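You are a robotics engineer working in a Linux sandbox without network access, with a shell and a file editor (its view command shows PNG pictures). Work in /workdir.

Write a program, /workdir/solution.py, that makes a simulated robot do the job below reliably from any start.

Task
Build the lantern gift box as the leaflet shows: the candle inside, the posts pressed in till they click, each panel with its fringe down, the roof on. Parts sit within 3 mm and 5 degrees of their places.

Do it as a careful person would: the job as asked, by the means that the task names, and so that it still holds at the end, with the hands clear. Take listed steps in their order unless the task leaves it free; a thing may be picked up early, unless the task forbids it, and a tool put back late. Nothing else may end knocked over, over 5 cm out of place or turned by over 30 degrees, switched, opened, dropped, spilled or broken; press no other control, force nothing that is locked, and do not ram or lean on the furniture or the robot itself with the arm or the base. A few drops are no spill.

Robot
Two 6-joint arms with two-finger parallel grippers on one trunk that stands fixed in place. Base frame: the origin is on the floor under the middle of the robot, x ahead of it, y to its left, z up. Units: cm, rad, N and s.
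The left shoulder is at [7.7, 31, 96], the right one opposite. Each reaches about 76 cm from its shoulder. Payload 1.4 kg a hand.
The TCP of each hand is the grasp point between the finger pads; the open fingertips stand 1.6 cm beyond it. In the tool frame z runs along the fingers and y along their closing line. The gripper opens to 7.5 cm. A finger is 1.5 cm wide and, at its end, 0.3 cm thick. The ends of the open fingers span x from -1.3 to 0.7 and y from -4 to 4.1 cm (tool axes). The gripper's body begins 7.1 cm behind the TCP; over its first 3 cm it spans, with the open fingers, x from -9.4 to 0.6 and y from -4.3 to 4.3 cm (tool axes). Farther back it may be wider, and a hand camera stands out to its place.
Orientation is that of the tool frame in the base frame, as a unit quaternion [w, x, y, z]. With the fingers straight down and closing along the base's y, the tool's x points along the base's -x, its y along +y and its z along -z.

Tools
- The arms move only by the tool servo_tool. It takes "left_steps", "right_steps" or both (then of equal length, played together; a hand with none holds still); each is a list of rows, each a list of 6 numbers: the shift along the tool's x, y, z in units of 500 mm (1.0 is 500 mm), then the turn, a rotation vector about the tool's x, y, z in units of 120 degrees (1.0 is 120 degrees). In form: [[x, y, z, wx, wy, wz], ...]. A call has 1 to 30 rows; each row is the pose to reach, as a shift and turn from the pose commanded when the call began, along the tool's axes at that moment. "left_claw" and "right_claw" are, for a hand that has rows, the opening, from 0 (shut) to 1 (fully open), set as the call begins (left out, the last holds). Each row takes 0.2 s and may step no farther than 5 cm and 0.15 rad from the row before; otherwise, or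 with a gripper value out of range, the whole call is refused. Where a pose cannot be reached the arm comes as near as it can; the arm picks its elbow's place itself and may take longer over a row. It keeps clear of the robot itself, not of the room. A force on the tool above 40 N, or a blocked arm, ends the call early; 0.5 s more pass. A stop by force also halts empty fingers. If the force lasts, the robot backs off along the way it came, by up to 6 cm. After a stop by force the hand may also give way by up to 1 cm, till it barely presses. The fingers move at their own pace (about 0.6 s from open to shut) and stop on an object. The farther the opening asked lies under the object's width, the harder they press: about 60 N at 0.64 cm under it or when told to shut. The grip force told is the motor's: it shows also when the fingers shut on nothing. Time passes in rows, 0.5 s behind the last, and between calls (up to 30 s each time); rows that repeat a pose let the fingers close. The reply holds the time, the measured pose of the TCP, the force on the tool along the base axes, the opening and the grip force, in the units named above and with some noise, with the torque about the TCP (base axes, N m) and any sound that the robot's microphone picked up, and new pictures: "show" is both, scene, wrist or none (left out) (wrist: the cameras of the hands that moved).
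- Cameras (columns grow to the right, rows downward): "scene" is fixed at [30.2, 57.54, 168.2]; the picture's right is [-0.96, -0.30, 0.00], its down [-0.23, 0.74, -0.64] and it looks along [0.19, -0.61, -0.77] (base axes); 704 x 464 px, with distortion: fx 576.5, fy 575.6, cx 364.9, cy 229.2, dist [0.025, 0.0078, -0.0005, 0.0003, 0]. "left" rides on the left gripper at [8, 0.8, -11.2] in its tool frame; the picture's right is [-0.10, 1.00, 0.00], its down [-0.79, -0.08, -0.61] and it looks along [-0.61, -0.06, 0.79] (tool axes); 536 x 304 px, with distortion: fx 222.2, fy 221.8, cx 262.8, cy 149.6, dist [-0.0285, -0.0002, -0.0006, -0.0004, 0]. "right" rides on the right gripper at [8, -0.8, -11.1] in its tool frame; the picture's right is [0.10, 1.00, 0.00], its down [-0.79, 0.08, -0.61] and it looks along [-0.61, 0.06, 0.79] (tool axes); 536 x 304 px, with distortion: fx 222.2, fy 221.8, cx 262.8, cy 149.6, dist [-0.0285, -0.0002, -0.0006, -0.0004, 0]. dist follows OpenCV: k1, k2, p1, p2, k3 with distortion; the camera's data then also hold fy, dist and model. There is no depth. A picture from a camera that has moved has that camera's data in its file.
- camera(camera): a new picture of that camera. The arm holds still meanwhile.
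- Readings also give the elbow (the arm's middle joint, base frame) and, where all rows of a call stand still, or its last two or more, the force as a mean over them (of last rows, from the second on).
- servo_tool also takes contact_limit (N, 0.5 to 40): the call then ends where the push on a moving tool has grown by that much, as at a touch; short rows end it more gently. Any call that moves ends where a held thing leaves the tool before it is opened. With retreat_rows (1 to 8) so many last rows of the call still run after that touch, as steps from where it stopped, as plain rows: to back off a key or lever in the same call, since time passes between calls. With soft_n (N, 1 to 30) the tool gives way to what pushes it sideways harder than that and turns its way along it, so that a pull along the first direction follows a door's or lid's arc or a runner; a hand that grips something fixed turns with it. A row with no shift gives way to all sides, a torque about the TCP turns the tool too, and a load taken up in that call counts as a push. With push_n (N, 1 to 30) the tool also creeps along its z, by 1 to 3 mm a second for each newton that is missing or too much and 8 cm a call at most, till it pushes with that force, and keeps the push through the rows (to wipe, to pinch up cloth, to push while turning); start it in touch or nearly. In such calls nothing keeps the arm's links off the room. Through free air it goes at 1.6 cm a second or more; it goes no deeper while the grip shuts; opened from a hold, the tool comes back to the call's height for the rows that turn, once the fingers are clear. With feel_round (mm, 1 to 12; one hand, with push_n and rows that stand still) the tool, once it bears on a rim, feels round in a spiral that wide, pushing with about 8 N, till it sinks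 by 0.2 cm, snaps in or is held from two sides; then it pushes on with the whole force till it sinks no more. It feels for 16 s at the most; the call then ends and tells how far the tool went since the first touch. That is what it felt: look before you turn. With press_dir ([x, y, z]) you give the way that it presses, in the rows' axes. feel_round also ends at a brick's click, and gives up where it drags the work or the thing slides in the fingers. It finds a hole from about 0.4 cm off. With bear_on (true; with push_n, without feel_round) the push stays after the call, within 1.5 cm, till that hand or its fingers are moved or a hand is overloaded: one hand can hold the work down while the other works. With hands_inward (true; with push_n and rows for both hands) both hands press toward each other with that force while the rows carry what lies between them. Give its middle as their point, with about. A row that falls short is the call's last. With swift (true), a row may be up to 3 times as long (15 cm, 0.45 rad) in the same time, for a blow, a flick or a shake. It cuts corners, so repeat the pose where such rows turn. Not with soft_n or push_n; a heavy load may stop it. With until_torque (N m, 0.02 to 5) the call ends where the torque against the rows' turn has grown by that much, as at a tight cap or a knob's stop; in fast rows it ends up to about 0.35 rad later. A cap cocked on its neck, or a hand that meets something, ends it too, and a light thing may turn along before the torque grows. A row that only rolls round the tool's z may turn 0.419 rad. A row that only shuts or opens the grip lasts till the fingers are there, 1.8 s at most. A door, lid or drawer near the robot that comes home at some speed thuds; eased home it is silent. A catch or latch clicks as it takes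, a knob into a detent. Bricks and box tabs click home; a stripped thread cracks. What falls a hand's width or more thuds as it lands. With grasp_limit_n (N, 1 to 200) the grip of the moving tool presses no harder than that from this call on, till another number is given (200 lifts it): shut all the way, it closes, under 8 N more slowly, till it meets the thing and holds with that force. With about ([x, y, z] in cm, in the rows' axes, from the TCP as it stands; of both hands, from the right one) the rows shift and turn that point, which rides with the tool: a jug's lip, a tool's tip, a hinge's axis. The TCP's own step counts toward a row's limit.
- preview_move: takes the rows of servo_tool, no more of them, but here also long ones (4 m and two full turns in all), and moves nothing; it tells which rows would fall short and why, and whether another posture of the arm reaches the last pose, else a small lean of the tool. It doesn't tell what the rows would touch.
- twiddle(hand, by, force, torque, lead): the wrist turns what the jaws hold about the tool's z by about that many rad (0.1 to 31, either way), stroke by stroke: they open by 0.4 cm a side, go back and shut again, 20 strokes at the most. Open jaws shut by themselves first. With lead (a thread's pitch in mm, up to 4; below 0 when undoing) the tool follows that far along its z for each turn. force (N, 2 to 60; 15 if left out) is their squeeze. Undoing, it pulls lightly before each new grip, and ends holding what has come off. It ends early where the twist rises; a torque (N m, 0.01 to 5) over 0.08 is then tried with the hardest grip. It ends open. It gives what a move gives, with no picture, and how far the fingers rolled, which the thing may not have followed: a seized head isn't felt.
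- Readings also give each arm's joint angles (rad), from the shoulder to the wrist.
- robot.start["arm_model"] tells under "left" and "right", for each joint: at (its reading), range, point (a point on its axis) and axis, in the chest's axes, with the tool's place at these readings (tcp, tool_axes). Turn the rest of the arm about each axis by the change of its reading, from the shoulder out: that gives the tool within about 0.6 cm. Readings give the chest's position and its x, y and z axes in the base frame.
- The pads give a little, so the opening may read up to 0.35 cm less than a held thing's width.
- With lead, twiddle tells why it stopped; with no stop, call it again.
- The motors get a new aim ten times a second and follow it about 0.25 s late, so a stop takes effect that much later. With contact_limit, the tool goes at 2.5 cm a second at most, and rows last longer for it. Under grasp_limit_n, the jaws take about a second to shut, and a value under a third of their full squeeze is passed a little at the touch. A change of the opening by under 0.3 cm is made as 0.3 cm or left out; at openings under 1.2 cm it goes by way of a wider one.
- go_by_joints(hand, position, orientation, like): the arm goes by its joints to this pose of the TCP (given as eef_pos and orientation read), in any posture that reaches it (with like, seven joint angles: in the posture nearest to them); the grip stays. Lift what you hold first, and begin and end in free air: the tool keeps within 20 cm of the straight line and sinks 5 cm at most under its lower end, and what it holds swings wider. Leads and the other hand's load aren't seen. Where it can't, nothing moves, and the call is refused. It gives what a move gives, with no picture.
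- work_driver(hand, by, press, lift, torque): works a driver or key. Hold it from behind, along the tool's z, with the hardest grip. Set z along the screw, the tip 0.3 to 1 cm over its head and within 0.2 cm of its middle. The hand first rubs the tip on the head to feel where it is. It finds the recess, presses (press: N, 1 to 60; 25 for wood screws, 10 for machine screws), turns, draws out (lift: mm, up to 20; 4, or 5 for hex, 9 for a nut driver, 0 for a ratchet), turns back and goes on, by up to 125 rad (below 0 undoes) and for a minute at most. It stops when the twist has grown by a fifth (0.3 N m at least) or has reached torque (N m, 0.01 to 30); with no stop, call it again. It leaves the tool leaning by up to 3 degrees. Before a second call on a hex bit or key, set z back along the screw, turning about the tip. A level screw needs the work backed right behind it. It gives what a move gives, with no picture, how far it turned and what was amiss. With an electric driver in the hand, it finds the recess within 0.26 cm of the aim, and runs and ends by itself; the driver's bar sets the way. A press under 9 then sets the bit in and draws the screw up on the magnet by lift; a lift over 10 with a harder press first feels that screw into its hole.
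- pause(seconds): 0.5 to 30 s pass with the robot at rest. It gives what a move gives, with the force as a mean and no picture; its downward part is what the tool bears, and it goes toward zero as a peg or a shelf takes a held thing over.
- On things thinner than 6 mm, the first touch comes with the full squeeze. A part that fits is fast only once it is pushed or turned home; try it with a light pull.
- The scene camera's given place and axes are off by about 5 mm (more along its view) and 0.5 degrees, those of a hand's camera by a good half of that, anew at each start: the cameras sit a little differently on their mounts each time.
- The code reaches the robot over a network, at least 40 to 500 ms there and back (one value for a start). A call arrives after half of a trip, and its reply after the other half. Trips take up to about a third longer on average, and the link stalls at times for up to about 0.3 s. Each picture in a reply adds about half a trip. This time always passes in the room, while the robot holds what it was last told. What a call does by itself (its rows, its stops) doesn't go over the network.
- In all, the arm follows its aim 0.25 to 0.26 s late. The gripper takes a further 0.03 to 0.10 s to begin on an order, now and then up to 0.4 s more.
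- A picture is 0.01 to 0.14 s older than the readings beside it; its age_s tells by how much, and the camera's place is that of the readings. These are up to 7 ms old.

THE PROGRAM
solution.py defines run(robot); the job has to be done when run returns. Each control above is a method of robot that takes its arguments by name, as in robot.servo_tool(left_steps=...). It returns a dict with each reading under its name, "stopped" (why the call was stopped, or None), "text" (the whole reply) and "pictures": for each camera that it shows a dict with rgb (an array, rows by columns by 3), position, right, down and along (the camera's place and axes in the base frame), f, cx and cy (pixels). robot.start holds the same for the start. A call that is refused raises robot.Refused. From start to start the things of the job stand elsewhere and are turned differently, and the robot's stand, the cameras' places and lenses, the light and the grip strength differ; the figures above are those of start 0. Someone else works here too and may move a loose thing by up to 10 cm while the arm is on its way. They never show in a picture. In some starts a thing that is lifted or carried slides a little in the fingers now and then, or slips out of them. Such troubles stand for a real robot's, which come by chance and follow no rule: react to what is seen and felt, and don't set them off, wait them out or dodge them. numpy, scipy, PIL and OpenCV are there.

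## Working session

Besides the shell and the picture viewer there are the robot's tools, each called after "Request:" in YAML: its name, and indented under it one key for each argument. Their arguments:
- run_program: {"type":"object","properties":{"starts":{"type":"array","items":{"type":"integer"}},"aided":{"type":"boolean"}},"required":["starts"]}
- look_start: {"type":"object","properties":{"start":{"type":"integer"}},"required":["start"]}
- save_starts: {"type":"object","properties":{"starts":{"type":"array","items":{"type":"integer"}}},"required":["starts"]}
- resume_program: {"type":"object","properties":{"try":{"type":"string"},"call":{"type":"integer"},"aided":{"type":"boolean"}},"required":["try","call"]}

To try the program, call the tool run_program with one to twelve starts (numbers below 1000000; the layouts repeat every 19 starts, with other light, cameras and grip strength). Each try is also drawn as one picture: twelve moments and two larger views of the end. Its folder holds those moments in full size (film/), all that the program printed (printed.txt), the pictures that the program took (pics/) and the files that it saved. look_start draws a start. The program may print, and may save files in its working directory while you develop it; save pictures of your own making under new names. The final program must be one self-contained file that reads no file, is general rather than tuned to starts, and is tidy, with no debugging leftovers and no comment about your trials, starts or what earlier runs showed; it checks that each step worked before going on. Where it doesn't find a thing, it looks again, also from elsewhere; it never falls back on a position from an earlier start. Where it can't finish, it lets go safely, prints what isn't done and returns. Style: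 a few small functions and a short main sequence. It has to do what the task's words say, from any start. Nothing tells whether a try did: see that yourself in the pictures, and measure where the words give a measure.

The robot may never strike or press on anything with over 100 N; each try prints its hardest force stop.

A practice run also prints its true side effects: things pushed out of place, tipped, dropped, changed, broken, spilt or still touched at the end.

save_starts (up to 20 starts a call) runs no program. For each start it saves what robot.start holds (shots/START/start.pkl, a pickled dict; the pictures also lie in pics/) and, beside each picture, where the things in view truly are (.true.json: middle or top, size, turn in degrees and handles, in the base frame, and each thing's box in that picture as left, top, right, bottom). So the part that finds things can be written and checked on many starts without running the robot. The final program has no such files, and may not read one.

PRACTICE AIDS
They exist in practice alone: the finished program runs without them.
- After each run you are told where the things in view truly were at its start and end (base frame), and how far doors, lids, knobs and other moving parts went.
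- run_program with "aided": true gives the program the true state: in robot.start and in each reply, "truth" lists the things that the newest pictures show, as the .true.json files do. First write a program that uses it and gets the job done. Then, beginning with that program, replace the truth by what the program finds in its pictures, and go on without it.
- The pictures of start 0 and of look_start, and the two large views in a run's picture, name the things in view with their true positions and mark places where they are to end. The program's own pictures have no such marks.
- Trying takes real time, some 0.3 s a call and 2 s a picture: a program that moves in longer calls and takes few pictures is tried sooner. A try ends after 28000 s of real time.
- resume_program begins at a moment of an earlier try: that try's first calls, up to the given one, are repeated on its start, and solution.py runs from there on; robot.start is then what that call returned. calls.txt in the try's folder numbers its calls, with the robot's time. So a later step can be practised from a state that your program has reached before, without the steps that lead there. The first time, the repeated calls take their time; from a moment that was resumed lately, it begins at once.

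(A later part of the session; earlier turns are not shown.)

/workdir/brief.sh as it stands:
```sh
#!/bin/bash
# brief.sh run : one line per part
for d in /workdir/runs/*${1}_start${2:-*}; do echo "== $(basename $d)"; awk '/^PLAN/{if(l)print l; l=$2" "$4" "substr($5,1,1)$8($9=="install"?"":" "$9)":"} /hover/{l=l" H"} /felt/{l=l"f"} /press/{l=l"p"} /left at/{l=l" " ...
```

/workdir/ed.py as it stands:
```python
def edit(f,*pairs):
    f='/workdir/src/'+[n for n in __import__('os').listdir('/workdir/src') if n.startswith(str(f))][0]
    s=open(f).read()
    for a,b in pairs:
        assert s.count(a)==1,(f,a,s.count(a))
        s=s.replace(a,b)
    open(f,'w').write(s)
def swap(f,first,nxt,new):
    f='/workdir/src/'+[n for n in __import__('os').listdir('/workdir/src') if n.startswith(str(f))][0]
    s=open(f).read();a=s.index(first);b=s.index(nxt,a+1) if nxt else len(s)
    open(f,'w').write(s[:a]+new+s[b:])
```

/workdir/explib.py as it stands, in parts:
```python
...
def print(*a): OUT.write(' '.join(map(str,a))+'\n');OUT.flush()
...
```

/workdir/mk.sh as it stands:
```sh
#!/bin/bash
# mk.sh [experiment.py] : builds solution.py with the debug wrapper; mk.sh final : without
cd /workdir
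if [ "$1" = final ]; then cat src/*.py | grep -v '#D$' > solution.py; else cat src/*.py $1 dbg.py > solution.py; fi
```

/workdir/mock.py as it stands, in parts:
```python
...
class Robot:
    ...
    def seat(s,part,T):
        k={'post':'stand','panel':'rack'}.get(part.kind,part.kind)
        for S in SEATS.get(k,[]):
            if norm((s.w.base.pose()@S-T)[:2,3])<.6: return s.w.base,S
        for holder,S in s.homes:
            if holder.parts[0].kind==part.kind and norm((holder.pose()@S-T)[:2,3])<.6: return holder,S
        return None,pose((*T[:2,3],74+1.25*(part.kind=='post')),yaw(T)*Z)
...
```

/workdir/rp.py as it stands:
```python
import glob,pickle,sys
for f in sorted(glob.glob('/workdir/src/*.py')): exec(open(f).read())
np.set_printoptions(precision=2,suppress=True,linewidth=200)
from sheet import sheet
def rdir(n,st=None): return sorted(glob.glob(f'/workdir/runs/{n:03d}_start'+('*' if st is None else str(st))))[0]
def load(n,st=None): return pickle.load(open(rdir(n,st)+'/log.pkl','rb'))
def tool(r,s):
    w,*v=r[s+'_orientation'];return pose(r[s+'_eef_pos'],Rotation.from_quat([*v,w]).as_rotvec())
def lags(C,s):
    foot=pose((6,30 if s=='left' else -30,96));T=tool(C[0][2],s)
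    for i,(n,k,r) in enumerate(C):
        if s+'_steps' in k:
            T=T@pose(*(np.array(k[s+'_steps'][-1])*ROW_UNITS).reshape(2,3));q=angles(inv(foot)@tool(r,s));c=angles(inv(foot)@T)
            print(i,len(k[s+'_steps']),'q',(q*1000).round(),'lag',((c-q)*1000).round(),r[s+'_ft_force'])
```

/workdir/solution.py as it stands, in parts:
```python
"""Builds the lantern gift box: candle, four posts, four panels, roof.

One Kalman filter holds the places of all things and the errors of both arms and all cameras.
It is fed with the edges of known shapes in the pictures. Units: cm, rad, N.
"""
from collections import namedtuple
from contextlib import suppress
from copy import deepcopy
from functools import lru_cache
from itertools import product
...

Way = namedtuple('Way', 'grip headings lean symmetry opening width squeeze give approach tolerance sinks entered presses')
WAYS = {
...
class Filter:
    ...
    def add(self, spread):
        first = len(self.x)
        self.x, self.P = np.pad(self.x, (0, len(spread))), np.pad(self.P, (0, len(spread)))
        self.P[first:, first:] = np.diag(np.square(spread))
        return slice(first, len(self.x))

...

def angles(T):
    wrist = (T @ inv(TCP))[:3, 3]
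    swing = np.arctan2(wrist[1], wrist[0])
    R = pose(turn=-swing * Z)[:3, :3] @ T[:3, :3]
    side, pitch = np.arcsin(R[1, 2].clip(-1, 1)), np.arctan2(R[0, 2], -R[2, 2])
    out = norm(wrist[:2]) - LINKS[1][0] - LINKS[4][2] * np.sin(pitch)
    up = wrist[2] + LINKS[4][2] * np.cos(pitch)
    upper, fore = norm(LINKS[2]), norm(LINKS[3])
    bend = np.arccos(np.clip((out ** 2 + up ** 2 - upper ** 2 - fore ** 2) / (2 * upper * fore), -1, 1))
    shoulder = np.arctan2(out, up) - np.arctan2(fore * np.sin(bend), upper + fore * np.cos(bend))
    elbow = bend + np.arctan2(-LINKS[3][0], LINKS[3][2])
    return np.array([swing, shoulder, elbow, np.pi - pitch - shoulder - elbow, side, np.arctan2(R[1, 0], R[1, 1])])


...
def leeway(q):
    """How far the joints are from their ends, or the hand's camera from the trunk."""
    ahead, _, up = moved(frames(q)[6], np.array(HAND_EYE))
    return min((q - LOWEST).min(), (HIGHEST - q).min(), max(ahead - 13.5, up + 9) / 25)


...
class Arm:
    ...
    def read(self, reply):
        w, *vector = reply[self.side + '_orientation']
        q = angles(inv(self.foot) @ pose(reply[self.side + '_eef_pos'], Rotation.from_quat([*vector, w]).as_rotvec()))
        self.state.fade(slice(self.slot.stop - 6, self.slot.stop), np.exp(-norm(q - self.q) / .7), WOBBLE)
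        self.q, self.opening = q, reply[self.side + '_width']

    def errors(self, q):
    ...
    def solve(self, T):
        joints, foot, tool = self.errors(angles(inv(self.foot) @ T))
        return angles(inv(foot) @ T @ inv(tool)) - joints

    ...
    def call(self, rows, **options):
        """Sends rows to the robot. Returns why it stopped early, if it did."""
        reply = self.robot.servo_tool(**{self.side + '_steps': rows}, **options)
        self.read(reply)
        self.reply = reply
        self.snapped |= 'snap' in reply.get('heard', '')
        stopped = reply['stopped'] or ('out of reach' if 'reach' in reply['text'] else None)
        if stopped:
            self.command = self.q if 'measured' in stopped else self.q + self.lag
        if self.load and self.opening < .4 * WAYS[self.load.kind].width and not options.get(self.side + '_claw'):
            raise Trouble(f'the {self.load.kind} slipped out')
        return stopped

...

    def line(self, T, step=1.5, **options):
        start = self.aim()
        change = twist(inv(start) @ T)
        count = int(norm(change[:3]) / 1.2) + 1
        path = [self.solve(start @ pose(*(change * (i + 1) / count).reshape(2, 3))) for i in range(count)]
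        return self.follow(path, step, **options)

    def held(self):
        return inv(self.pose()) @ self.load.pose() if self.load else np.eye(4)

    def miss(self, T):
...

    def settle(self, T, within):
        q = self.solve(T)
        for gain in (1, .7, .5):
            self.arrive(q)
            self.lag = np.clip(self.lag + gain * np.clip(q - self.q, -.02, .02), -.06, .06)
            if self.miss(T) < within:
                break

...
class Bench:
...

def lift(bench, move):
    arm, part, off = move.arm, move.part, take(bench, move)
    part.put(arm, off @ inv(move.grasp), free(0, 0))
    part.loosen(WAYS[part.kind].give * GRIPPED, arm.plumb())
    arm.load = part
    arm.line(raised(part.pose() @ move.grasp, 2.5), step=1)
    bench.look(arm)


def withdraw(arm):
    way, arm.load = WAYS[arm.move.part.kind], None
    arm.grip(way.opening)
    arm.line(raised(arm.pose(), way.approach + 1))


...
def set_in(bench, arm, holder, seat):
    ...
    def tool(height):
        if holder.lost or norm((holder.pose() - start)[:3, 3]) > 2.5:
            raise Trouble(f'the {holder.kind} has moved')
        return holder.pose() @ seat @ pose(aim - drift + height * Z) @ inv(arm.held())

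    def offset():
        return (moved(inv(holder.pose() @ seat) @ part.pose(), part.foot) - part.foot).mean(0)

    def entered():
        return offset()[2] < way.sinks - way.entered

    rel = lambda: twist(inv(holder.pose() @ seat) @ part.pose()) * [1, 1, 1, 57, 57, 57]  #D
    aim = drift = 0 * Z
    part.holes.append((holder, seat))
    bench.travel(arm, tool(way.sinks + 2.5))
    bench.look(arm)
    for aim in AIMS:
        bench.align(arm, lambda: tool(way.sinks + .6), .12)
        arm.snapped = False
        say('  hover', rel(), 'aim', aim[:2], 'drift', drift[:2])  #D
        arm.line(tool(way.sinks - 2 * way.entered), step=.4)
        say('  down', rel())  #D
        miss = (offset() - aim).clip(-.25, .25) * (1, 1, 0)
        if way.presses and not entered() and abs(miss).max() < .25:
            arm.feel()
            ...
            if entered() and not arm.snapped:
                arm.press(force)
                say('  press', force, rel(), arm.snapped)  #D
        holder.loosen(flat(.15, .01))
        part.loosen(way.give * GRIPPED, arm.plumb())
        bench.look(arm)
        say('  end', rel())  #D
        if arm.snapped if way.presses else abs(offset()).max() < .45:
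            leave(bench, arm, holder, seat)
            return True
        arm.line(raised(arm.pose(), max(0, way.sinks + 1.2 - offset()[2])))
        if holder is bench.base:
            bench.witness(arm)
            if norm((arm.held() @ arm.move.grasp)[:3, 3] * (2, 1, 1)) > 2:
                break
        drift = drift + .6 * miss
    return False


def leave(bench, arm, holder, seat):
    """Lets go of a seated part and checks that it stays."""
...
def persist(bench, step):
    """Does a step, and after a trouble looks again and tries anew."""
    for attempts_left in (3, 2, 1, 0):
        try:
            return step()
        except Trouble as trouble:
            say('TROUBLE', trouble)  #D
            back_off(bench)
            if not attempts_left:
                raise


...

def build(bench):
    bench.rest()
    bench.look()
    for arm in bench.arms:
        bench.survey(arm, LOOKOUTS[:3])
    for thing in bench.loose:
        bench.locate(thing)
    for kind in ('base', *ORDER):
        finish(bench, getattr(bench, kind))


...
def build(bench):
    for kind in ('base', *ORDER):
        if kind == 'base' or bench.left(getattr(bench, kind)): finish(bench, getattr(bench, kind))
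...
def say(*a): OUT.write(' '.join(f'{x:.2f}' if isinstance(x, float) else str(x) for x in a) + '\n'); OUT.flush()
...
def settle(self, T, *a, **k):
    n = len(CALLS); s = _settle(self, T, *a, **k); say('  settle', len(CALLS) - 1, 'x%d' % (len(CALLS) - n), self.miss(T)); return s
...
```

```bash
cd /workdir && python3 - <<'EOF'
from ed import *
edit(1,('''"""Builds the lantern gift box: candle, four posts, four panels, roof.

One Kalman filter holds the places of all things and the errors of both arms and all cameras.
It is fed with the edges of known shapes in the pictures. Units: cm, rad, N.
"""''','''"""Builds the lantern gift box: candle, four posts, four panels, roof.

The base is first brought to where both arms reach it well. Every part is then carried upright, as it
stands on the table or in its holder, so that the panels keep their fringes down. A "source" is a thing
that supplies parts: the stand, the rack, the candle or the roof.

One Kalman filter holds the places of all things and the errors of both arms and all cameras.
It is fed with the edges of known shapes in the pictures. Units: cm, rad, N.
"""'''),
("""Way = namedtuple(""","""# How a part is handled: the height, headings and lean of its grip; its symmetry; the fingers' opening, closed width and
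# force; how much it may shift in them; the height to come from; the aim needed; how deep it sinks into its seat, from
# what depth on it has entered; and the forces that press it home.
Way = namedtuple("""))
edit(4,("""        self.q, self.opening = q, reply[self.side + '_width']
""","""        self.q, self.opening, self.reply = q, reply[self.side + '_width'], reply
"""),("""        self.read(reply)
        self.reply = reply
""","""        self.read(reply)
"""),
("""def angles(T):
""","""def angles(T):
    \"\"\"The joint angles that put the tool at T, from the arm's foot.\"\"\"
"""),
("""    def line(self, T, step=1.5, **options):
""","""    def line(self, T, step=1.5, **options):
        \"\"\"Moves the tool straight to T.\"\"\"
"""),
("""    def held(self):
""","""    def held(self):
        \"\"\"The load's pose in the tool frame.\"\"\"
"""),
("""    def settle(self, T, within):
""","""    def settle(self, T, within):
        \"\"\"Comes to rest at T, learning how far the motors trail their command.\"\"\"
"""))
edit(7,("""            say('TROUBLE', trouble)  #D
""","""            say('TROUBLE', trouble)  #D
            print(f'Trouble: {trouble}.')
"""),
("""            leave(bench, arm, holder, seat)
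            return True
""","""            leave(bench, arm, holder, seat)
            return True
        print(f'The {part.kind} missed its seat.')
"""),
("""        build(bench)
    except""","""        build(bench)
        print('The lantern is built.')
    except"""),
("""def lift(bench, move):
""","""def lift(bench, move):
    \"\"\"Takes a part up, and looks how it hangs in the fingers.\"\"\"
"""),
("""def withdraw(arm):
""","""def withdraw(arm):
    \"\"\"Opens the fingers and rises clear of the part.\"\"\"
"""))
EOF
./mk.sh final && awk '{ if (length($0)>125) print FILENAME": "FNR": "length($0) }' solution.py; python3 - <<'EOF'
import ast,re
s=open('/workdir/solution.py').read(); t=ast.parse(s)
names=set()
for n in ast.walk(t):
    if isinstance(n,(ast.FunctionDef,ast.ClassDef)): names.add(n.name)
    if isinstance(n,ast.Name) and isinstance(n.ctx,ast.Store): names.add(n.id)
    if isinstance(n,ast.Attribute) and isinstance(n.ctx,ast.Store): names.add(n.attr)
    if isinstance(n,ast.alias): names.add(n.asname or n.name)
    if isinstance(n,ast.arg): names.add(n.arg)
print([n for n in names if len(re.findall(r'\b'+n+r'\b',s))<2])
print(re.findall(r'say\(|tell_plan|#D|truth|pickle|open\(',s), len(s.split('\n')))
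EOF
```

```text
solution.py: 321: 126
solution.py: 625: 126
solution.py: 860: 131
solution.py: 889: 126
['run']
[] 1258
```

```bash
cd /workdir && (for e in "4 drop:candle:1:4" "6 drop:post:2:4" "8 drop:panel:2:4" "10 move:stand:57:4:-4"; do python3 mock.py $e 2>&1 | tail -8 | cut -c1-200 | paste -sd' '; done > /tmp/a.txt & for e in "11 move:base:66:4:3" "15 move:base:170:-2:-5" "1 move:rack:142:-3:7" "17 drop:roof:1:4 drop:base:1:3"; do python3 mock.py $e 2>&1 | tail -8 | cut -c1-200 | paste -sd' '; done > /tmp/b.txt; wait); cat /tmp/a.txt /tmp/b.txt
```

```text
Still running in the background as job /tmp/bash_jobs.1000/bcb7e6620ca0 (pid 8613).
```

```bash
cat /tmp/bash_jobs.1000/bcb7e6620ca0/stdout /tmp/bash_jobs.1000/bcb7e6620ca0/stderr
```

```text
Trouble: the candle slipped out. The lantern is built. 4 [['drop', 'candle', '1', '4']] installed 10 calls 263
Trouble: the post slipped out. The lantern is built. 6 [['drop', 'post', '2', '4']] installed 10 calls 264
Trouble: the panel slipped out. The lantern is built. 8 [['drop', 'panel', '2', '4']] installed 10 calls 270
Trouble: the stand has moved. The lantern is built. 10 [['move', 'stand', '57', '4', '-4']] installed 10 calls 261
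Trouble: out of reach. Trouble: out of reach. Trouble: out of reach. Trouble: out of reach. Stopped: out of reach. Not done: post, post, post, post, panel, panel, panel, panel, roof. 11 [['move', 'base', '66', '4', '3']] installed 1 calls 96
The lantern is built. 15 [['move', 'base', '170', '-2', '-5']] installed 10 calls 274
Trouble: the rack has moved. The lantern is built. 1 [['move', 'rack', '142', '-3', '7']] installed 10 calls 256
Trouble: the base slipped out. Trouble: the roof slipped out. The lantern is built. 17 [['drop', 'roof', '1', '4'], ['drop', 'base', '1', '3']] installed 10 calls 307
```

```bash
cd /workdir && python3 - <<'EOF'
from ed import *
edit(7,("""    aim = drift = 0 * Z
    part.holes.append((holder, seat))
""","""    aim = drift = 0 * Z
    if leeway(arm.solve(tool(way.sinks + .6))) < 0:
        return False
    part.holes.append((holder, seat))
"""))
EOF
./mk.sh final; (python3 mock.py 11 move:base:66:4:3 2>&1 | tail -8 | cut -c1-200 | paste -sd' ' > /tmp/a.txt & python3 mock.py 4 move:base:100:7:-2 2>&1 | tail -8 | cut -c1-200 | paste -sd' ' > /tmp/b.txt; wait); cat /tmp/a.txt /tmp/b.txt; sed -n '321p;625p;862p;891p' solution.py
```

```text
Trouble: the post does not go in. The lantern is built. 11 [['move', 'base', '66', '4', '3']] installed 10 calls 272
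The lantern is built. 4 [['move', 'base', '100', '7', '-2']] installed 10 calls 248
                    & ((behind != HAND) | (front == IVORY)) & (depth[:, 1:3].min(1) > norm(points[index] - eye, axis=1) - .4))
        stopped = 'out of reach' if leeway(q) < 0 else self.follow([q + RUN_UP * share for share in (1, 1, .6, .3, .1, 0, 0)])
Plan = namedtuple('Plan', 'cost arm part grasp seat action', defaults=[None] * 5)
        for seat in seats if min(takes) < np.inf else ():
```

```bash
cd /workdir && ./mk.sh && python3 mock.py 4 2>&1 | tail -1 | cut -c1-200; rm -rf src_030; cp -r src src_030
```

```text
4 [] installed 10 calls 249
```

Request:
run_program:
  starts: [171,172,173,174,176,178,180,183,184,185,187,189]
  aided: true

```text
start 171: the program ran to its end; ended at 782 s after 341 calls; force stops 0; side effects: none; picture: runs/030_start171/film.png
truly, at the start (base frame, cm): lantern base middle [44.3, 1.0, 75.2], turned -176.0 degrees; battery candle middle [67.0, 26.8, 76.8], turned -160.0 degrees; lantern panel middle [46.0, 23.7, 79.6], turned -121.0 degrees; lantern panel middle [49.2, 21.8, 79.6], turned -121.0 degrees; lantern panel middle [52.3, 19.8, 79.6], turned -121.0 degrees; lantern panel middle [55.5, 17.9, 79.6], turned -121.0 degrees; lantern roof middle [55.3, -38.9, 77.5], turned 16.0 degrees; lantern post middle [48.0, -12.9, 80.5], turned -98.0 degrees; lantern post middle [53.5, -13.7, 80.5], turned -98.0 degrees; lantern post middle [47.2, -18.5, 80.5], turned -98.0 degrees; lantern post middle [52.7, -19.3, 80.5], turned -98.0 degrees; panel rack middle [50.8, 20.8, 75.2], turned -121.0 degrees; yellow gift soap middle [49.0, 71.5, 75.6], turned 0.0 degrees
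truly, at the end (base frame, cm): lantern base middle [35.5, 1.1, 75.2], turned 180.0 degrees; battery candle middle [35.5, 1.1, 78.5], turned 139.0 degrees; lantern panel middle [40.1, 1.0, 81.2], turned 90.0 degrees; lantern panel middle [35.5, 5.7, 81.2], turned 180.0 degrees; lantern panel middle [30.8, 1.1, 81.2], turned 90.0 degrees; lantern panel middle [35.4, -3.5, 81.2], turned 180.0 degrees; lantern roof middle [35.5, 1.2, 89.1], turned 90.0 degrees; lantern post middle [40.1, 5.7, 80.7], turned 180.0 degrees; lantern post middle [30.9, -3.5, 80.7], turned 0.0 degrees; lantern post middle [30.9, 5.7, 80.7], turned -1.0 degrees; lantern post middle [40.1, -3.5, 80.7], turned -90.0 degrees
The candle missed its seat.
The lantern is built.

start 172: the program ran to its end; ended at 652 s after 323 calls; force stops 0; side effects: none; picture: runs/030_start172/film.png
truly, at the start (base frame, cm): lantern base middle [47.3, 4.0, 75.2], turned -139.0 degrees; battery candle middle [33.2, 13.7, 76.8], turned 5.0 degrees; lantern panel middle [49.0, 25.6, 79.6], turned -111.0 degrees; lantern panel middle [52.4, 24.3, 79.6], turned -111.0 degrees; lantern panel middle [55.9, 22.9, 79.6], turned -111.0 degrees; lantern panel middle [59.3, 21.6, 79.6], turned -111.0 degrees; lantern roof middle [48.3, -41.7, 77.5], turned -37.0 degrees; lantern post middle [48.2, -15.8, 80.5], turned -113.0 degrees; lantern post middle [53.4, -18.0, 80.5], turned -113.0 degrees; lantern post middle [46.1, -21.0, 80.5], turned -113.0 degrees; lantern post middle [51.2, -23.2, 80.5], turned -113.0 degrees; yellow gift soap middle [39.0, 71.5, 75.6], turned 0.0 degrees; panel rack middle [54.2, 23.6, 75.2], turned -111.0 degrees; red gift tray right inner wall middle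 [37.0, 81.7, 74.1], turned to 0.0 degrees (shut 90.0, open 0.0)
truly, at the end (base frame, cm): lantern base middle [35.7, -0.5, 75.2], turned -179.0 degrees; battery candle middle [35.8, -0.5, 78.5], turned 33.0 degrees; lantern panel middle [40.4, -0.5, 81.2], turned 91.0 degrees; lantern panel middle [35.7, 4.1, 81.2], turned -179.0 degrees; lantern panel middle [31.2, -0.6, 81.2], turned 90.0 degrees; lantern panel middle [35.8, -5.2, 81.2], turned -179.0 degrees; lantern roof middle [35.8, -0.6, 89.1], turned 1.0 degrees; lantern post middle [31.1, 4.0, 80.7], turned -88.0 degrees; lantern post middle [40.4, -5.1, 80.7], turned -90.0 degrees; lantern post middle [31.2, -5.2, 80.7], turned 1.0 degrees; lantern post middle [40.3, 4.1, 80.7], turned -89.0 degrees; yellow gift soap middle [39.0, 71.5, 75.6], turned 0.0 degrees; red gift tray right inner wall middle [37.0, 81.7, 74.1], turned to 0.0 degrees (shut 90.0, open 0.0); red gift tray right front ear middle [27.4, 87.0, 74.1], turned to 0.0 degrees (shut 90.0, open 0.0); red gift tray right wall top middle [37.0, 84.5, 74.1], turned to 0.0 degrees (shut 90.0, open 0.0)
truly, parts that move: red gift tray right inner wall turns from 90 (shut) to 0 (open) degrees: 0 at the start, 0 to 0 on the way, 0 at the end; red gift tray right front ear turns from 90 (shut) to 0 (open) degrees: 0 at the start, 0 to 0 on the way, 0 at the end; red gift tray right wall top turns from 90 (shut) to 0 (open) degrees: 0 at the start, 0 to 0 on the way, 0 at the end
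The post missed its seat.
The lantern is built.

start 173: the program ran to its end; ended at 865 s after 347 calls; force stops 0; side effects: none; picture: runs/030_start173/film.png
truly, at the start (base frame, cm): lantern base middle [52.3, -7.2, 75.2], turned -86.0 degrees; battery candle middle [43.7, 11.1, 76.8], turned -104.0 degrees; lantern panel middle [52.1, 11.5, 79.6], turned -79.0 degrees; lantern panel middle [55.7, 12.2, 79.6], turned -79.0 degrees; lantern panel middle [59.3, 12.9, 79.6], turned -79.0 degrees; lantern panel middle [63.0, 13.6, 79.6], turned -79.0 degrees; lantern roof middle [55.7, -43.5, 77.5], turned -15.0 degrees; lantern post middle [38.8, -23.8, 80.5], turned -73.0 degrees; lantern post middle [44.1, -22.2, 80.5], turned -73.0 degrees; lantern post middle [40.4, -29.2, 80.5], turned -73.0 degrees; lantern post middle [45.7, -27.6, 80.5], turned -73.0 degrees; yellow gift soap middle [39.0, 61.5, 75.6], turned 0.0 degrees; red gift tray right inner wall middle [37.0, 71.7, 74.1], turned to 0.0 degrees (shut 90.0, open 0.0); post stand middle [42.2, -25.7, 75.1], turned -73.0 degrees; red gift tray right wall top middle [37.0, 74.5, 74.1], turned to 0.0 degrees (shut 90.0, open 0.0); red gift tray right front ear middle [27.4, 77.0, 74.1], turned to 0.0 degrees (shut 90.0, open 0.0)
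truly, at the end (base frame, cm): lantern base middle [32.5, -6.5, 75.2], turned 0.0 degrees; battery candle middle [32.6, -6.6, 78.5], turned -102.0 degrees; lantern panel middle [32.4, -1.9, 81.2], turned 1.0 degrees; lantern panel middle [28.0, -6.5, 81.2], turned -90.0 degrees; lantern panel middle [32.6, -11.1, 81.2], turned -180.0 degrees; lantern panel middle [37.1, -6.5, 81.2], turned -89.0 degrees; lantern roof middle [32.6, -6.6, 89.1], turned 1.0 degrees; lantern post middle [27.9, -1.9, 80.7], turned 2.0 degrees; lantern post middle [37.1, -1.9, 80.7], turned 1.0 degrees; lantern post middle [28.0, -11.1, 80.7], turned 0.0 degrees; lantern post middle [37.2, -11.1, 80.7], turned -89.0 degrees; post stand middle [41.9, -25.8, 75.1], turned -73.0 degrees
truly, parts that move: red gift tray right inner wall turns from 90 (shut) to 0 (open) degrees: 0 at the start, 0 to 0 on the way, 0 at the end; red gift tray right wall top turns from 90 (shut) to 0 (open) degrees: 0 at the start, 0 to 0 on the way, 0 at the end; red gift tray right front ear turns from 90 (shut) to 0 (open) degrees: 0 at the start, 0 to 0 on the way, 0 at the end; red gift tray right outer wall turns from 90 (shut) to 0 (open) degrees: 0 at the start, 0 to 0 on the way, 0 at the end; red gift tray right back ear turns from 90 (shut) to 0 (open) degrees: 0 at the start, 0 to 0 on the way, 0 at the end
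The panel missed its seat.
The lantern is built.

start 174: the program ran to its end; ended at 647 s after 314 calls; force stops 0; side effects: none; picture: runs/030_start174/film.png
truly, at the start (base frame, cm): lantern base middle [48.5, 5.6, 75.2], turned -27.0 degrees; battery candle middle [46.8, 43.7, 76.8], turned 23.0 degrees; lantern panel middle [54.4, 26.7, 79.6], turned -109.0 degrees; lantern panel middle [57.9, 25.5, 79.6], turned -109.0 degrees; lantern panel middle [61.4, 24.3, 79.6], turned -109.0 degrees; lantern panel middle [65.0, 23.2, 79.6], turned -109.0 degrees; lantern roof middle [57.0, -40.3, 77.5], turned 70.0 degrees; lantern post middle [48.9, -16.2, 80.5], turned -76.0 degrees; lantern post middle [54.3, -14.8, 80.5], turned -76.0 degrees; lantern post middle [50.2, -21.6, 80.5], turned -76.0 degrees; lantern post middle [55.6, -20.3, 80.5], turned -76.0 degrees; yellow gift soap middle [49.0, 71.5, 75.6], turned 0.0 degrees; post stand middle [52.2, -18.2, 75.1], turned -76.0 degrees; panel rack middle [59.7, 24.9, 75.2], turned -109.0 degrees
truly, at the end (base frame, cm): lantern base middle [37.2, 0.3, 75.2], turned 0.0 degrees; battery candle middle [37.2, 0.2, 78.5], turned -69.0 degrees; lantern panel middle [37.3, 4.8, 81.2], turned 180.0 degrees; lantern panel middle [32.7, 0.2, 81.2], turned 90.0 degrees; lantern panel middle [37.2, -4.4, 81.2], turned -180.0 degrees; lantern panel middle [41.8, 0.2, 81.2], turned 90.0 degrees; lantern roof middle [37.3, 0.2, 89.1], turned 90.0 degrees; lantern post middle [32.6, -4.3, 80.7], turned 0.0 degrees; lantern post middle [32.6, 4.9, 80.7], turned 1.0 degrees; lantern post middle [41.8, -4.3, 80.7], turned -90.0 degrees; lantern post middle [41.8, 4.9, 80.7], turned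 -1.0 degrees; yellow gift soap middle [49.0, 71.5, 75.6], turned 0.0 degrees
truly, parts that move: red gift tray right inner wall turns from 90 (shut) to 0 (open) degrees: 0 at the start, 0 to 0 on the way, 0 at the end; red gift tray right wall top turns from 90 (shut) to 0 (open) degrees: 0 at the start, 0 to 0 on the way, 0 at the end; red gift tray right outer wall turns from 90 (shut) to 0 (open) degrees: 0 at the start, 0 to 0 on the way, 0 at the end
The panel missed its seat.
The lantern is built.

start 176: the program ran to its end; ended at 653 s after 291 calls; force stops 0; side effects: none; picture: runs/030_start176/film.png
truly, at the start (base frame, cm): lantern base middle [62.2, 24.2, 75.2], turned -20.0 degrees; battery candle middle [61.4, 47.9, 76.8], turned -128.0 degrees; lantern panel middle [38.4, 43.7, 79.6], turned -108.0 degrees; lantern panel middle [41.9, 42.5, 79.6], turned -108.0 degrees; lantern panel middle [45.4, 41.4, 79.6], turned -108.0 degrees; lantern panel middle [49.0, 40.2, 79.6], turned -108.0 degrees; lantern roof middle [48.1, -13.7, 77.5], turned -105.0 degrees; lantern post middle [34.9, 18.5, 80.5], turned -93.0 degrees; lantern post middle [40.5, 18.2, 80.5], turned -93.0 degrees; lantern post middle [34.7, 12.9, 80.5], turned -93.0 degrees; lantern post middle [40.3, 12.7, 80.5], turned -93.0 degrees; post stand middle [37.6, 15.6, 75.1], turned -93.0 degrees; panel rack middle [43.7, 41.9, 75.2], turned -108.0 degrees
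truly, at the end (base frame, cm): lantern base middle [32.5, 1.1, 75.2], turned -89.0 degrees; battery candle middle [32.5, 1.1, 78.5], turned 173.0 degrees; lantern panel middle [32.5, 5.7, 81.2], turned -179.0 degrees; lantern panel middle [28.0, 1.0, 81.2], turned 90.0 degrees; lantern panel middle [32.5, -3.6, 81.2], turned -179.0 degrees; lantern panel middle [37.2, 1.1, 81.2], turned 90.0 degrees; lantern roof middle [32.5, 1.0, 89.1], turned -89.0 degrees; lantern post middle [27.9, 5.6, 80.7], turned -179.0 degrees; lantern post middle [37.2, -3.5, 80.7], turned -179.0 degrees; lantern post middle [37.1, 5.7, 80.7], turned 1.0 degrees; lantern post middle [28.0, -3.6, 80.7], turned -179.0 degrees; panel rack middle [43.4, 42.0, 75.2], turned -108.0 degrees
Trouble: the base has moved.
The lantern is built.

start 178: the program ran to its end; ended at 833 s after 388 calls; force stops 0; side effects: none; picture: runs/030_start178/film.png
truly, at the start (base frame, cm): lantern base middle [36.3, 10.5, 75.2], turned 78.0 degrees; battery candle middle [56.8, 19.4, 76.8], turned 104.0 degrees; lantern panel middle [38.2, 25.4, 79.6], turned -82.0 degrees; lantern panel middle [41.9, 25.9, 79.6], turned -82.0 degrees; lantern panel middle [45.6, 26.4, 79.6], turned -82.0 degrees; lantern panel middle [49.2, 27.0, 79.6], turned -82.0 degrees; lantern roof middle [46.0, -20.6, 77.5], turned 124.0 degrees; lantern post middle [48.9, 1.5, 80.5], turned -70.0 degrees; lantern post middle [54.1, 3.4, 80.5], turned -70.0 degrees; lantern post middle [50.8, -3.7, 80.5], turned -70.0 degrees; lantern post middle [56.0, -1.9, 80.5], turned -70.0 degrees; panel rack middle [43.7, 26.2, 75.2], turned -82.0 degrees; yellow gift soap middle [39.0, 81.5, 75.6], turned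 0.0 degrees
truly, at the end (base frame, cm): lantern base middle [32.2, 4.2, 75.2], turned 87.0 degrees; battery candle middle [32.1, 4.1, 78.5], turned -18.0 degrees; lantern panel middle [38.2, 25.4, 79.6], turned -82.0 degrees; lantern panel middle [41.9, 25.9, 79.6], turned -82.0 degrees; lantern panel middle [45.6, 26.4, 79.6], turned -82.0 degrees; lantern panel middle [49.2, 27.0, 79.6], turned -82.0 degrees; lantern roof middle [46.0, -20.6, 77.5], turned 124.0 degrees; lantern post middle [47.2, 11.4, 80.5], turned -71.0 degrees; lantern post middle [36.6, -0.7, 80.7], turned 178.0 degrees; lantern post middle [27.4, -0.2, 80.7], turned 177.0 degrees; lantern post middle [54.1, 7.6, 80.5], turned -74.0 degrees; panel rack middle [43.7, 26.2, 75.2], turned -82.0 degrees
The candle missed its seat.
The post missed its seat.
The post missed its seat.
The post missed its seat.
The post missed its seat.
The post missed its seat.
The post missed its seat.
The post missed its seat.
Trouble: the post did not stay in its place.
Trouble: the post is nowhere to be seen.
Trouble: the post is nowhere to be seen.
Trouble: the post is nowhere to be seen.
Stopped: the post is nowhere to be seen. Not done: post, post, post, panel, panel, panel, panel, roof.

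start 180: the program ran to its end; ended at 1744 s after 868 calls; force stops 0; side effects: none; picture: runs/030_start180/film.png
truly, at the start (base frame, cm): lantern base middle [63.8, 5.4, 75.2], turned -92.0 degrees; battery candle middle [52.0, -4.0, 76.8], turned 85.0 degrees; lantern panel middle [38.8, 17.8, 79.6], turned -102.0 degrees; lantern panel middle [42.5, 17.0, 79.6], turned -102.0 degrees; lantern panel middle [46.1, 16.2, 79.6], turned -102.0 degrees; lantern panel middle [49.7, 15.5, 79.6], turned -102.0 degrees; lantern roof middle [57.1, -39.7, 77.5], turned 73.0 degrees; lantern post middle [49.8, -16.4, 80.5], turned -104.0 degrees; lantern post middle [55.3, -17.8, 80.5], turned -104.0 degrees; lantern post middle [48.4, -21.8, 80.5], turned -104.0 degrees; lantern post middle [53.9, -23.2, 80.5], turned -104.0 degrees; yellow gift soap middle [44.0, 66.5, 75.6], turned 0.0 degrees; panel rack middle [44.3, 16.6, 75.2], turned -102.0 degrees; red gift tray right inner wall middle [42.0, 76.7, 74.1], turned to 0.0 degrees (shut 90.0, open 0.0)
truly, at the end (base frame, cm): lantern base middle [35.6, 1.1, 75.2], turned -179.0 degrees; battery candle middle [35.6, 1.0, 78.5], turned 54.0 degrees; lantern panel middle [35.4, 5.7, 81.2], turned 2.0 degrees; lantern panel middle [31.0, 0.9, 81.2], turned -89.0 degrees; lantern panel middle [39.7, 26.9, 74.1], turned -102.0 degrees; lantern panel middle [49.7, 15.5, 79.6], turned -102.0 degrees; lantern roof middle [57.1, -39.7, 77.5], turned 73.0 degrees; lantern post middle [40.0, 5.8, 80.7], turned -178.0 degrees; lantern post middle [31.1, -3.7, 80.7], turned 1.0 degrees; lantern post middle [40.3, -3.4, 80.7], turned -89.0 degrees; lantern post middle [30.8, 5.5, 80.7],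 turned 2.0 degrees; yellow gift soap middle [44.0, 66.5, 75.6], turned 0.0 degrees; red gift tray right inner wall middle [42.0, 76.7, 74.1], turned to 0.0 degrees (shut 90.0, open 0.0); red gift tray right front ear middle [32.4, 82.0, 74.1], turned to 0.0 degrees (shut 90.0, open 0.0); red gift tray right wall top middle [42.0, 79.5, 74.1], turned to 0.0 degrees (shut 90.0, open 0.0)
truly, parts that move: red gift tray right inner wall turns from 90 (shut) to 0 (open) degrees: 0 at the start, 0 to 0 on the way, 0 at the end; red gift tray right front ear turns from 90 (shut) to 0 (open) degrees: 0 at the start, 0 to 0 on the way, 0 at the end; red gift tray right wall top turns from 90 (shut) to 0 (open) degrees: 0 at the start, 0 to 0 on the way, 0 at the end; red gift tray right outer wall turns from 90 (shut) to 0 (open) degrees: 0 at the start, 0 to 0 on the way, 0 at the end
Trouble: the base has moved.
The panel missed its seat.
The panel missed its seat.
The panel missed its seat.
The panel missed its seat.
The panel missed its seat.
The panel missed its seat.
The panel missed its seat.
The panel missed its seat.
The panel missed its seat.
The panel missed its seat.
The panel missed its seat.
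The panel missed its seat.
The panel missed its seat.
The panel missed its seat.
The panel missed its seat.
The panel missed its seat.
The panel missed its seat.
The panel missed its seat.
The panel missed its seat.
The panel missed its seat.
The panel missed its seat.
The panel missed its seat.
Trouble: the panel does not go in.
Trouble: the panel has moved.
Trouble: the panel is nowhere to be seen.
Trouble: the panel is nowhere to be seen.
Stopped: the panel is nowhere to be seen. Not done: panel, panel, roof.

start 183: the program ran to its end; ended at 742 s after 365 calls; force stops 0; side effects: none; picture: runs/030_start183/film.png
truly, at the start (base frame, cm): lantern base middle [46.7, -5.0, 75.2], turned -5.0 degrees; battery candle middle [61.0, 18.4, 76.8], turned 91.0 degrees; lantern panel middle [40.5, 14.5, 79.6], turned -77.0 degrees; lantern panel middle [44.1, 15.3, 79.6], turned -77.0 degrees; lantern panel middle [47.7, 16.1, 79.6], turned -77.0 degrees; lantern panel middle [51.3, 17.0, 79.6], turned -77.0 degrees; lantern roof middle [65.5, -4.8, 77.5], turned 5.0 degrees; lantern post middle [54.2, -18.2, 80.5], turned -117.0 degrees; lantern post middle [59.1, -20.7, 80.5], turned -117.0 degrees; lantern post middle [51.6, -23.1, 80.5], turned -117.0 degrees; lantern post middle [56.6, -25.7, 80.5], turned -117.0 degrees; yellow gift soap middle [44.0, 66.5, 75.6], turned 0.0 degrees; panel rack middle [45.9, 15.7, 75.2], turned -77.0 degrees; red gift tray right inner wall middle [42.0, 76.7, 74.1], turned to 0.0 degrees (shut 90.0, open 0.0); red gift tray right front ear middle [32.4, 82.0, 74.1], turned to 0.0 degrees (shut 90.0, open 0.0); red gift tray right wall top middle [42.0, 79.5, 74.1], turned to 0.0 degrees (shut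 90.0, open 0.0)
truly, at the end (base frame, cm): lantern base middle [35.7, -1.6, 75.2], turned 1.0 degrees; lantern panel middle [35.6, 3.0, 81.2], turned 1.0 degrees; lantern panel middle [31.1, -1.7, 81.2], turned -89.0 degrees; lantern panel middle [35.9, -6.2, 81.2], turned 1.0 degrees; lantern panel middle [40.4, -1.5, 81.2], turned -89.0 degrees; lantern roof middle [35.8, -1.7, 89.1], turned 1.0 degrees; lantern post middle [40.4, -6.1, 80.7], turned -88.0 degrees; lantern post middle [31.2, -6.3, 80.7], turned 1.0 degrees; lantern post middle [40.2, 3.1, 80.7], turned -88.0 degrees; lantern post middle [31.0, 2.9, 80.7], turned 1.0 degrees; yellow gift soap middle [44.0, 66.5, 75.6], turned 0.0 degrees; red gift tray right front ear middle [32.4, 82.0, 74.1], turned to 0.0 degrees (shut 90.0, open 0.0); red gift tray right inner wall middle [42.0, 76.7, 74.1], turned to 0.0 degrees (shut 90.0, open 0.0); red gift tray right wall top middle [42.0, 79.5, 74.1], turned to 0.0 degrees (shut 90.0, open 0.0); red gift tray right outer wall middle [42.0, 82.3, 74.1], turned to 0.0 degrees (shut 90.0, open 0.0)
truly, parts that move: red gift tray right inner wall turns from 90 (shut) to 0 (open) degrees: 0 at the start, 0 to 0 on the way, 0 at the end; red gift tray right front ear turns from 90 (shut) to 0 (open) degrees: 0 at the start, 0 to 0 on the way, 0 at the end; red gift tray right wall top turns from 90 (shut) to 0 (open) degrees: 0 at the start, 0 to 0 on the way, 0 at the end; red gift tray right outer wall turns from 90 (shut) to 0 (open) degrees: 0 at the start, 0 to 0 on the way, 0 at the end
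The candle missed its seat.
Trouble: the roof slipped out.
Trouble: the fingers missed the roof.
The lantern is built.

start 184: the program ran to its end; ended at 839 s after 352 calls; force stops 0; side effects: none; picture: runs/030_start184/film.png
truly, at the start (base frame, cm): lantern base middle [41.6, 4.3, 75.2], turned 178.0 degrees; battery candle middle [58.7, 30.3, 76.8], turned 28.0 degrees; lantern panel middle [40.5, 27.2, 79.6], turned -118.0 degrees; lantern panel middle [43.7, 25.5, 79.6], turned -118.0 degrees; lantern panel middle [47.0, 23.8, 79.6], turned -118.0 degrees; lantern panel middle [50.3, 22.0, 79.6], turned -118.0 degrees; lantern roof middle [41.9, -30.4, 77.5], turned 146.0 degrees; lantern post middle [63.5, 0.3, 80.5], turned -94.0 degrees; lantern post middle [69.1, -0.1, 80.5], turned -94.0 degrees; lantern post middle [63.1, -5.3, 80.5], turned -94.0 degrees; lantern post middle [68.7, -5.7, 80.5], turned -94.0 degrees; panel rack middle [45.4, 24.6, 75.2], turned -118.0 degrees; yellow gift soap middle [44.0, 76.5, 75.6], turned 0.0 degrees; post stand middle [66.1, -2.7, 75.1], turned -94.0 degrees
truly, at the end (base frame, cm): lantern base middle [37.0, 7.6, 75.2], turned -180.0 degrees; battery candle middle [37.1, 7.7, 78.5], turned 89.0 degrees; lantern panel middle [37.0, 12.2, 81.2], turned -180.0 degrees; lantern panel middle [32.4, 7.7, 81.2], turned 90.0 degrees; lantern panel middle [36.9, 3.1, 81.2], turned 180.0 degrees; lantern panel middle [41.6, 7.6, 81.2], turned 90.0 degrees; lantern roof middle [37.0, 7.6, 89.1], turned -180.0 degrees; lantern post middle [41.6, 12.2, 80.7], turned -1.0 degrees; lantern post middle [41.6, 3.0, 80.7], turned -90.0 degrees; lantern post middle [32.4, 3.0, 80.7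], turned 1.0 degrees; lantern post middle [32.4, 12.2, 80.7], turned 0.0 degrees; panel rack middle [45.2, 24.7, 75.2], turned -118.0 degrees
Trouble: the candle has moved.
The candle missed its seat.
The panel missed its seat.
The lantern is built.

start 185: the program ran to its end; ended at 952 s after 398 calls; force stops 0; side effects: none; picture: runs/030_start185/film.png
truly, at the start (base frame, cm): lantern base middle [52.0, 9.1, 75.2], turned -173.0 degrees; battery candle middle [68.2, 34.4, 76.8], turned -138.0 degrees; lantern panel middle [47.4, 31.7, 79.6], turned -118.0 degrees; lantern panel middle [50.6, 29.9, 79.6], turned -118.0 degrees; lantern panel middle [53.9, 28.2, 79.6], turned -118.0 degrees; lantern panel middle [57.2, 26.4, 79.6], turned -118.0 degrees; lantern roof middle [52.6, -26.3, 77.5], turned -46.0 degrees; lantern post middle [50.3, -6.6, 80.5], turned -80.0 degrees; lantern post middle [55.8, -5.7, 80.5], turned -80.0 degrees; lantern post middle [51.2, -12.2, 80.5], turned -80.0 degrees; lantern post middle [56.7, -11.2, 80.5], turned -80.0 degrees; panel rack middle [52.3, 29.1, 75.2], turned -118.0 degrees; yellow gift soap middle [44.0, 76.5, 75.6], turned 0.0 degrees
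truly, at the end (base frame, cm): lantern base middle [35.2, -0.7, 75.2], turned 179.0 degrees; lantern panel middle [35.2, 3.9, 81.2], turned 179.0 degrees; lantern panel middle [30.7, -0.7, 81.2], turned 89.0 degrees; lantern panel middle [35.2, -5.3, 81.2], turned 179.0 degrees; lantern panel middle [39.8, -0.8, 81.2], turned 89.0 degrees; lantern roof middle [35.3, -0.7, 89.1], turned -1.0 degrees; lantern post middle [39.8, -5.3, 80.7], turned -180.0 degrees; lantern post middle [30.6, -5.2, 80.7], turned 180.0 degrees; lantern post middle [30.7, 4.0, 80.7], turned -90.0 degrees; lantern post middle [39.9, 3.8, 80.7], turned -91.0 degrees
Trouble: the base slipped out.
The post missed its seat.
The post missed its seat.
The post missed its seat.
The lantern is built.

start 187: the program ran to its end; ended at 663 s after 300 calls; force stops 0; side effects: none; picture: runs/030_start187/film.png
truly, at the start (base frame, cm): lantern base middle [48.8, -3.4, 75.2], turned -25.0 degrees; battery candle middle [50.1, 33.9, 76.8], turned -12.0 degrees; lantern panel middle [51.6, 18.1, 79.6], turned -104.0 degrees; lantern panel middle [55.2, 17.2, 79.6], turned -104.0 degrees; lantern panel middle [58.8, 16.3, 79.6], turned -104.0 degrees; lantern panel middle [62.4, 15.3, 79.6], turned -104.0 degrees; lantern roof middle [50.6, -39.0, 77.5], turned -29.0 degrees; lantern post middle [48.4, -16.6, 80.5], turned -92.0 degrees; lantern post middle [54.0, -16.7, 80.5], turned -92.0 degrees; lantern post middle [48.3, -22.2, 80.5], turned -92.0 degrees; lantern post middle [53.8, -22.3, 80.5], turned -92.0 degrees; post stand middle [51.1, -19.5, 75.1], turned -92.0 degrees; yellow gift soap middle [39.0, 66.5, 75.6], turned 0.0 degrees; red gift tray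 right inner wall middle [37.0, 76.7, 74.1], turned to 0.0 degrees (shut 90.0, open 0.0); red gift tray right wall top middle [37.0, 79.5, 74.1], turned to 0.0 degrees (shut 90.0, open 0.0)
truly, at the end (base frame, cm): lantern base middle [36.3, 0.2, 75.2], turned -1.0 degrees; battery candle middle [36.3, 0.3, 78.5], turned -11.0 degrees; lantern panel middle [36.4, 4.9, 81.2], turned 179.0 degrees; lantern panel middle [31.7, 0.4, 81.2], turned 89.0 degrees; lantern panel middle [36.2, -4.4, 81.2], turned -1.0 degrees; lantern panel middle [40.9, 0.1, 81.2], turned -91.0 degrees; lantern roof middle [36.4, 0.2, 89.1], turned -1.0 degrees; lantern post middle [31.6, -4.2, 80.7], turned -1.0 degrees; lantern post middle [40.8, -4.5, 80.7], turned -92.0 degrees; lantern post middle [31.8, 5.0, 80.7], turned 88.0 degrees; lantern post middle [41.0, 4.7, 80.7], turned -2.0 degrees; yellow gift soap middle [39.0, 66.5, 75.6], turned 0.0 degrees; red gift tray right inner wall middle [37.0, 76.7, 74.1], turned to 0.0 degrees (shut 90.0, open 0.0); red gift tray right front ear middle [27.4, 82.0, 74.1], turned to 0.0 degrees (shut 90.0, open 0.0); red gift tray right wall top middle [37.0, 79.5, 74.1], turned to 0.0 degrees (shut 90.0, open 0.0); red gift tray right outer wall middle [37.0, 82.3, 74.1], turned to 0.0 degrees (shut 90.0, open 0.0)
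truly, parts that move: red gift tray right inner wall turns from 90 (shut) to 0 (open) degrees: 0 at the start, 0 to 0 on the way, 0 at the end; red gift tray right wall top turns from 90 (shut) to 0 (open) degrees: 0 at the start, 0 to 0 on the way, 0 at the end; red gift tray right front ear turns from 90 (shut) to 0 (open) degrees: 0 at the start, 0 to 0 on the way, 0 at the end; red gift tray right outer wall turns from 90 (shut) to 0 (open) degrees: 0 at the start, 0 to 0 on the way, 0 at the end
The lantern is built.

start 189: the program ran to its end; ended at 582 s after 268 calls; force stops 0; side effects: none; picture: runs/030_start189/film.png
truly, at the start (base frame, cm): lantern base middle [68.0, -7.3, 75.2], turned -85.0 degrees; battery candle middle [51.5, -11.9, 76.8], turned 79.0 degrees; lantern panel middle [45.8, 10.9, 79.6], turned -74.0 degrees; lantern panel middle [49.4, 11.9, 79.6], turned -74.0 degrees; lantern panel middle [52.9, 12.9, 79.6], turned -74.0 degrees; lantern panel middle [56.5, 13.8, 79.6], turned -74.0 degrees; lantern roof middle [60.1, -44.7, 77.5], turned -171.0 degrees; lantern post middle [45.5, -23.4, 80.5], turned -59.0 degrees; lantern post middle [50.3, -20.5, 80.5], turned -59.0 degrees; lantern post middle [48.3, -28.2, 80.5], turned -59.0 degrees; lantern post middle [53.2, -25.4, 80.5], turned -59.0 degrees; yellow gift soap middle [49.0, 61.5, 75.6], turned 0.0 degrees; red gift tray right inner wall middle [47.0, 71.7, 74.1], turned to 0.0 degrees (shut 90.0, open 0.0); red gift tray right front ear middle [37.4, 77.0, 74.1], turned to 0.0 degrees (shut 90.0, open 0.0); panel rack middle [51.1, 12.4, 75.2], turned -74.0 degrees; red gift tray right wall top middle [47.0, 74.5, 74.1], turned to 0.0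 degrees (shut 90.0, open 0.0)
truly, at the end (base frame, cm): lantern base middle [34.8, 0.3, 75.2], turned 0.0 degrees; battery candle middle [34.8, 0.4, 78.5], turned 140.0 degrees; lantern panel middle [30.3, 0.3, 81.2], turned -90.0 degrees; lantern panel middle [34.8, -4.3, 81.2], turned -1.0 degrees; lantern panel middle [39.5, 0.2, 81.2], turned -90.0 degrees; lantern panel middle [34.8, 4.9, 81.2], turned 0.0 degrees; lantern roof middle [34.9, 0.4, 89.1], turned -90.0 degrees; lantern post middle [30.2, -4.3, 80.7], turned -1.0 degrees; lantern post middle [39.5, 4.9, 80.7], turned 0.0 degrees; lantern post middle [39.4, -4.3, 80.7], turned -1.0 degrees; lantern post middle [30.3, 4.9, 80.7], turned -1.0 degrees; yellow gift soap middle [49.0, 61.5, 75.6], turned 0.0 degrees; red gift tray right front ear middle [37.4, 77.0, 74.1], turned to 0.0 degrees (shut 90.0, open 0.0); red gift tray right inner wall middle [47.0, 71.7, 74.1], turned to 0.0 degrees (shut 90.0, open 0.0); red gift tray right wall top middle [47.0, 74.5, 74.1], turned to 0.0 degrees (shut 90.0, open 0.0); red gift tray right outer wall middle [47.0, 77.3, 74.1], turned to 0.0 degrees (shut 90.0, open 0.0)
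truly, parts that move: red gift tray right inner wall turns from 90 (shut) to 0 (open) degrees: 0 at the start, 0 to 0 on the way, 0 at the end; red gift tray right front ear turns from 90 (shut) to 0 (open) degrees: 0 at the start, 0 to 0 on the way, 0 at the end; red gift tray right wall top turns from 90 (shut) to 0 (open) degrees: 0 at the start, 0 to 0 on the way, 0 at the end; red gift tray right outer wall turns from 90 (shut) to 0 (open) degrees: 0 at the start, 0 to 0 on the way, 0 at the end
The lantern is built.
```

```bash
cd /workdir; ./brief.sh 030 178; ./brief.sh 030 180; ./brief.sh 030 185 | cut -c1-330; awk '/^PLAN/{n++} n==6' runs/030_start178/out.txt | grep -v "trials\|settle" | cut -c1-125 | head -60
```

```text
== 030_start178
16 base r10 carry:|34 candle l20: H H 0.96|75 post l25 drag:|89 post l20: Hp 0.97|115 post l20: Hf Hpp Hpppp Hpppp Hpppp Hf H Hfpppp 0.19|TROUBLE the post did not stay in its place|TROUBLE the post is nowhere to be seen|TROUBLE the post is nowhere to be seen|TROUBLE the post is nowhere to be seen|calls 389 clock None cpu 83.96|
== 030_start180
16 base l45 carry:|TROUBLE the base has moved|33 base l45 carry:|52 candle r20: H 0.82|79 post r15: Hf 0.99|103 post r20: Hp 0.97|124 post r15: Hf 0.96|147 post r20: Hf 1.00|169 panel l10: H H H H H 0.97|301 panel l10: H H H 0.97|395 panel l15: H H H H H H H H H H H H H H H H|TROUBLE the panel does not go in|790 panel r10:|TROUBLE the panel has moved|TROUBLE the panel is nowhere to be seen|TROUBLE the panel is nowhere to be seen|calls 869 clock None cpu 144.68|
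== 030_start185
16 base l10 carry:|   ! 30 stopped in row 6 (left hand): the held thing left the tool; the commanded pose is now the measured one|TROUBLE the base slipped out|35 base l10 carry:|54 candle l50 carry:|73 candle l10: H 0.94|94 post r25 drag:|113 post l25 drag:|129 post l15: Hpp 0.97|153 post l20: Hf 0.99|179 post l25: Hf 0.98|202 p
```

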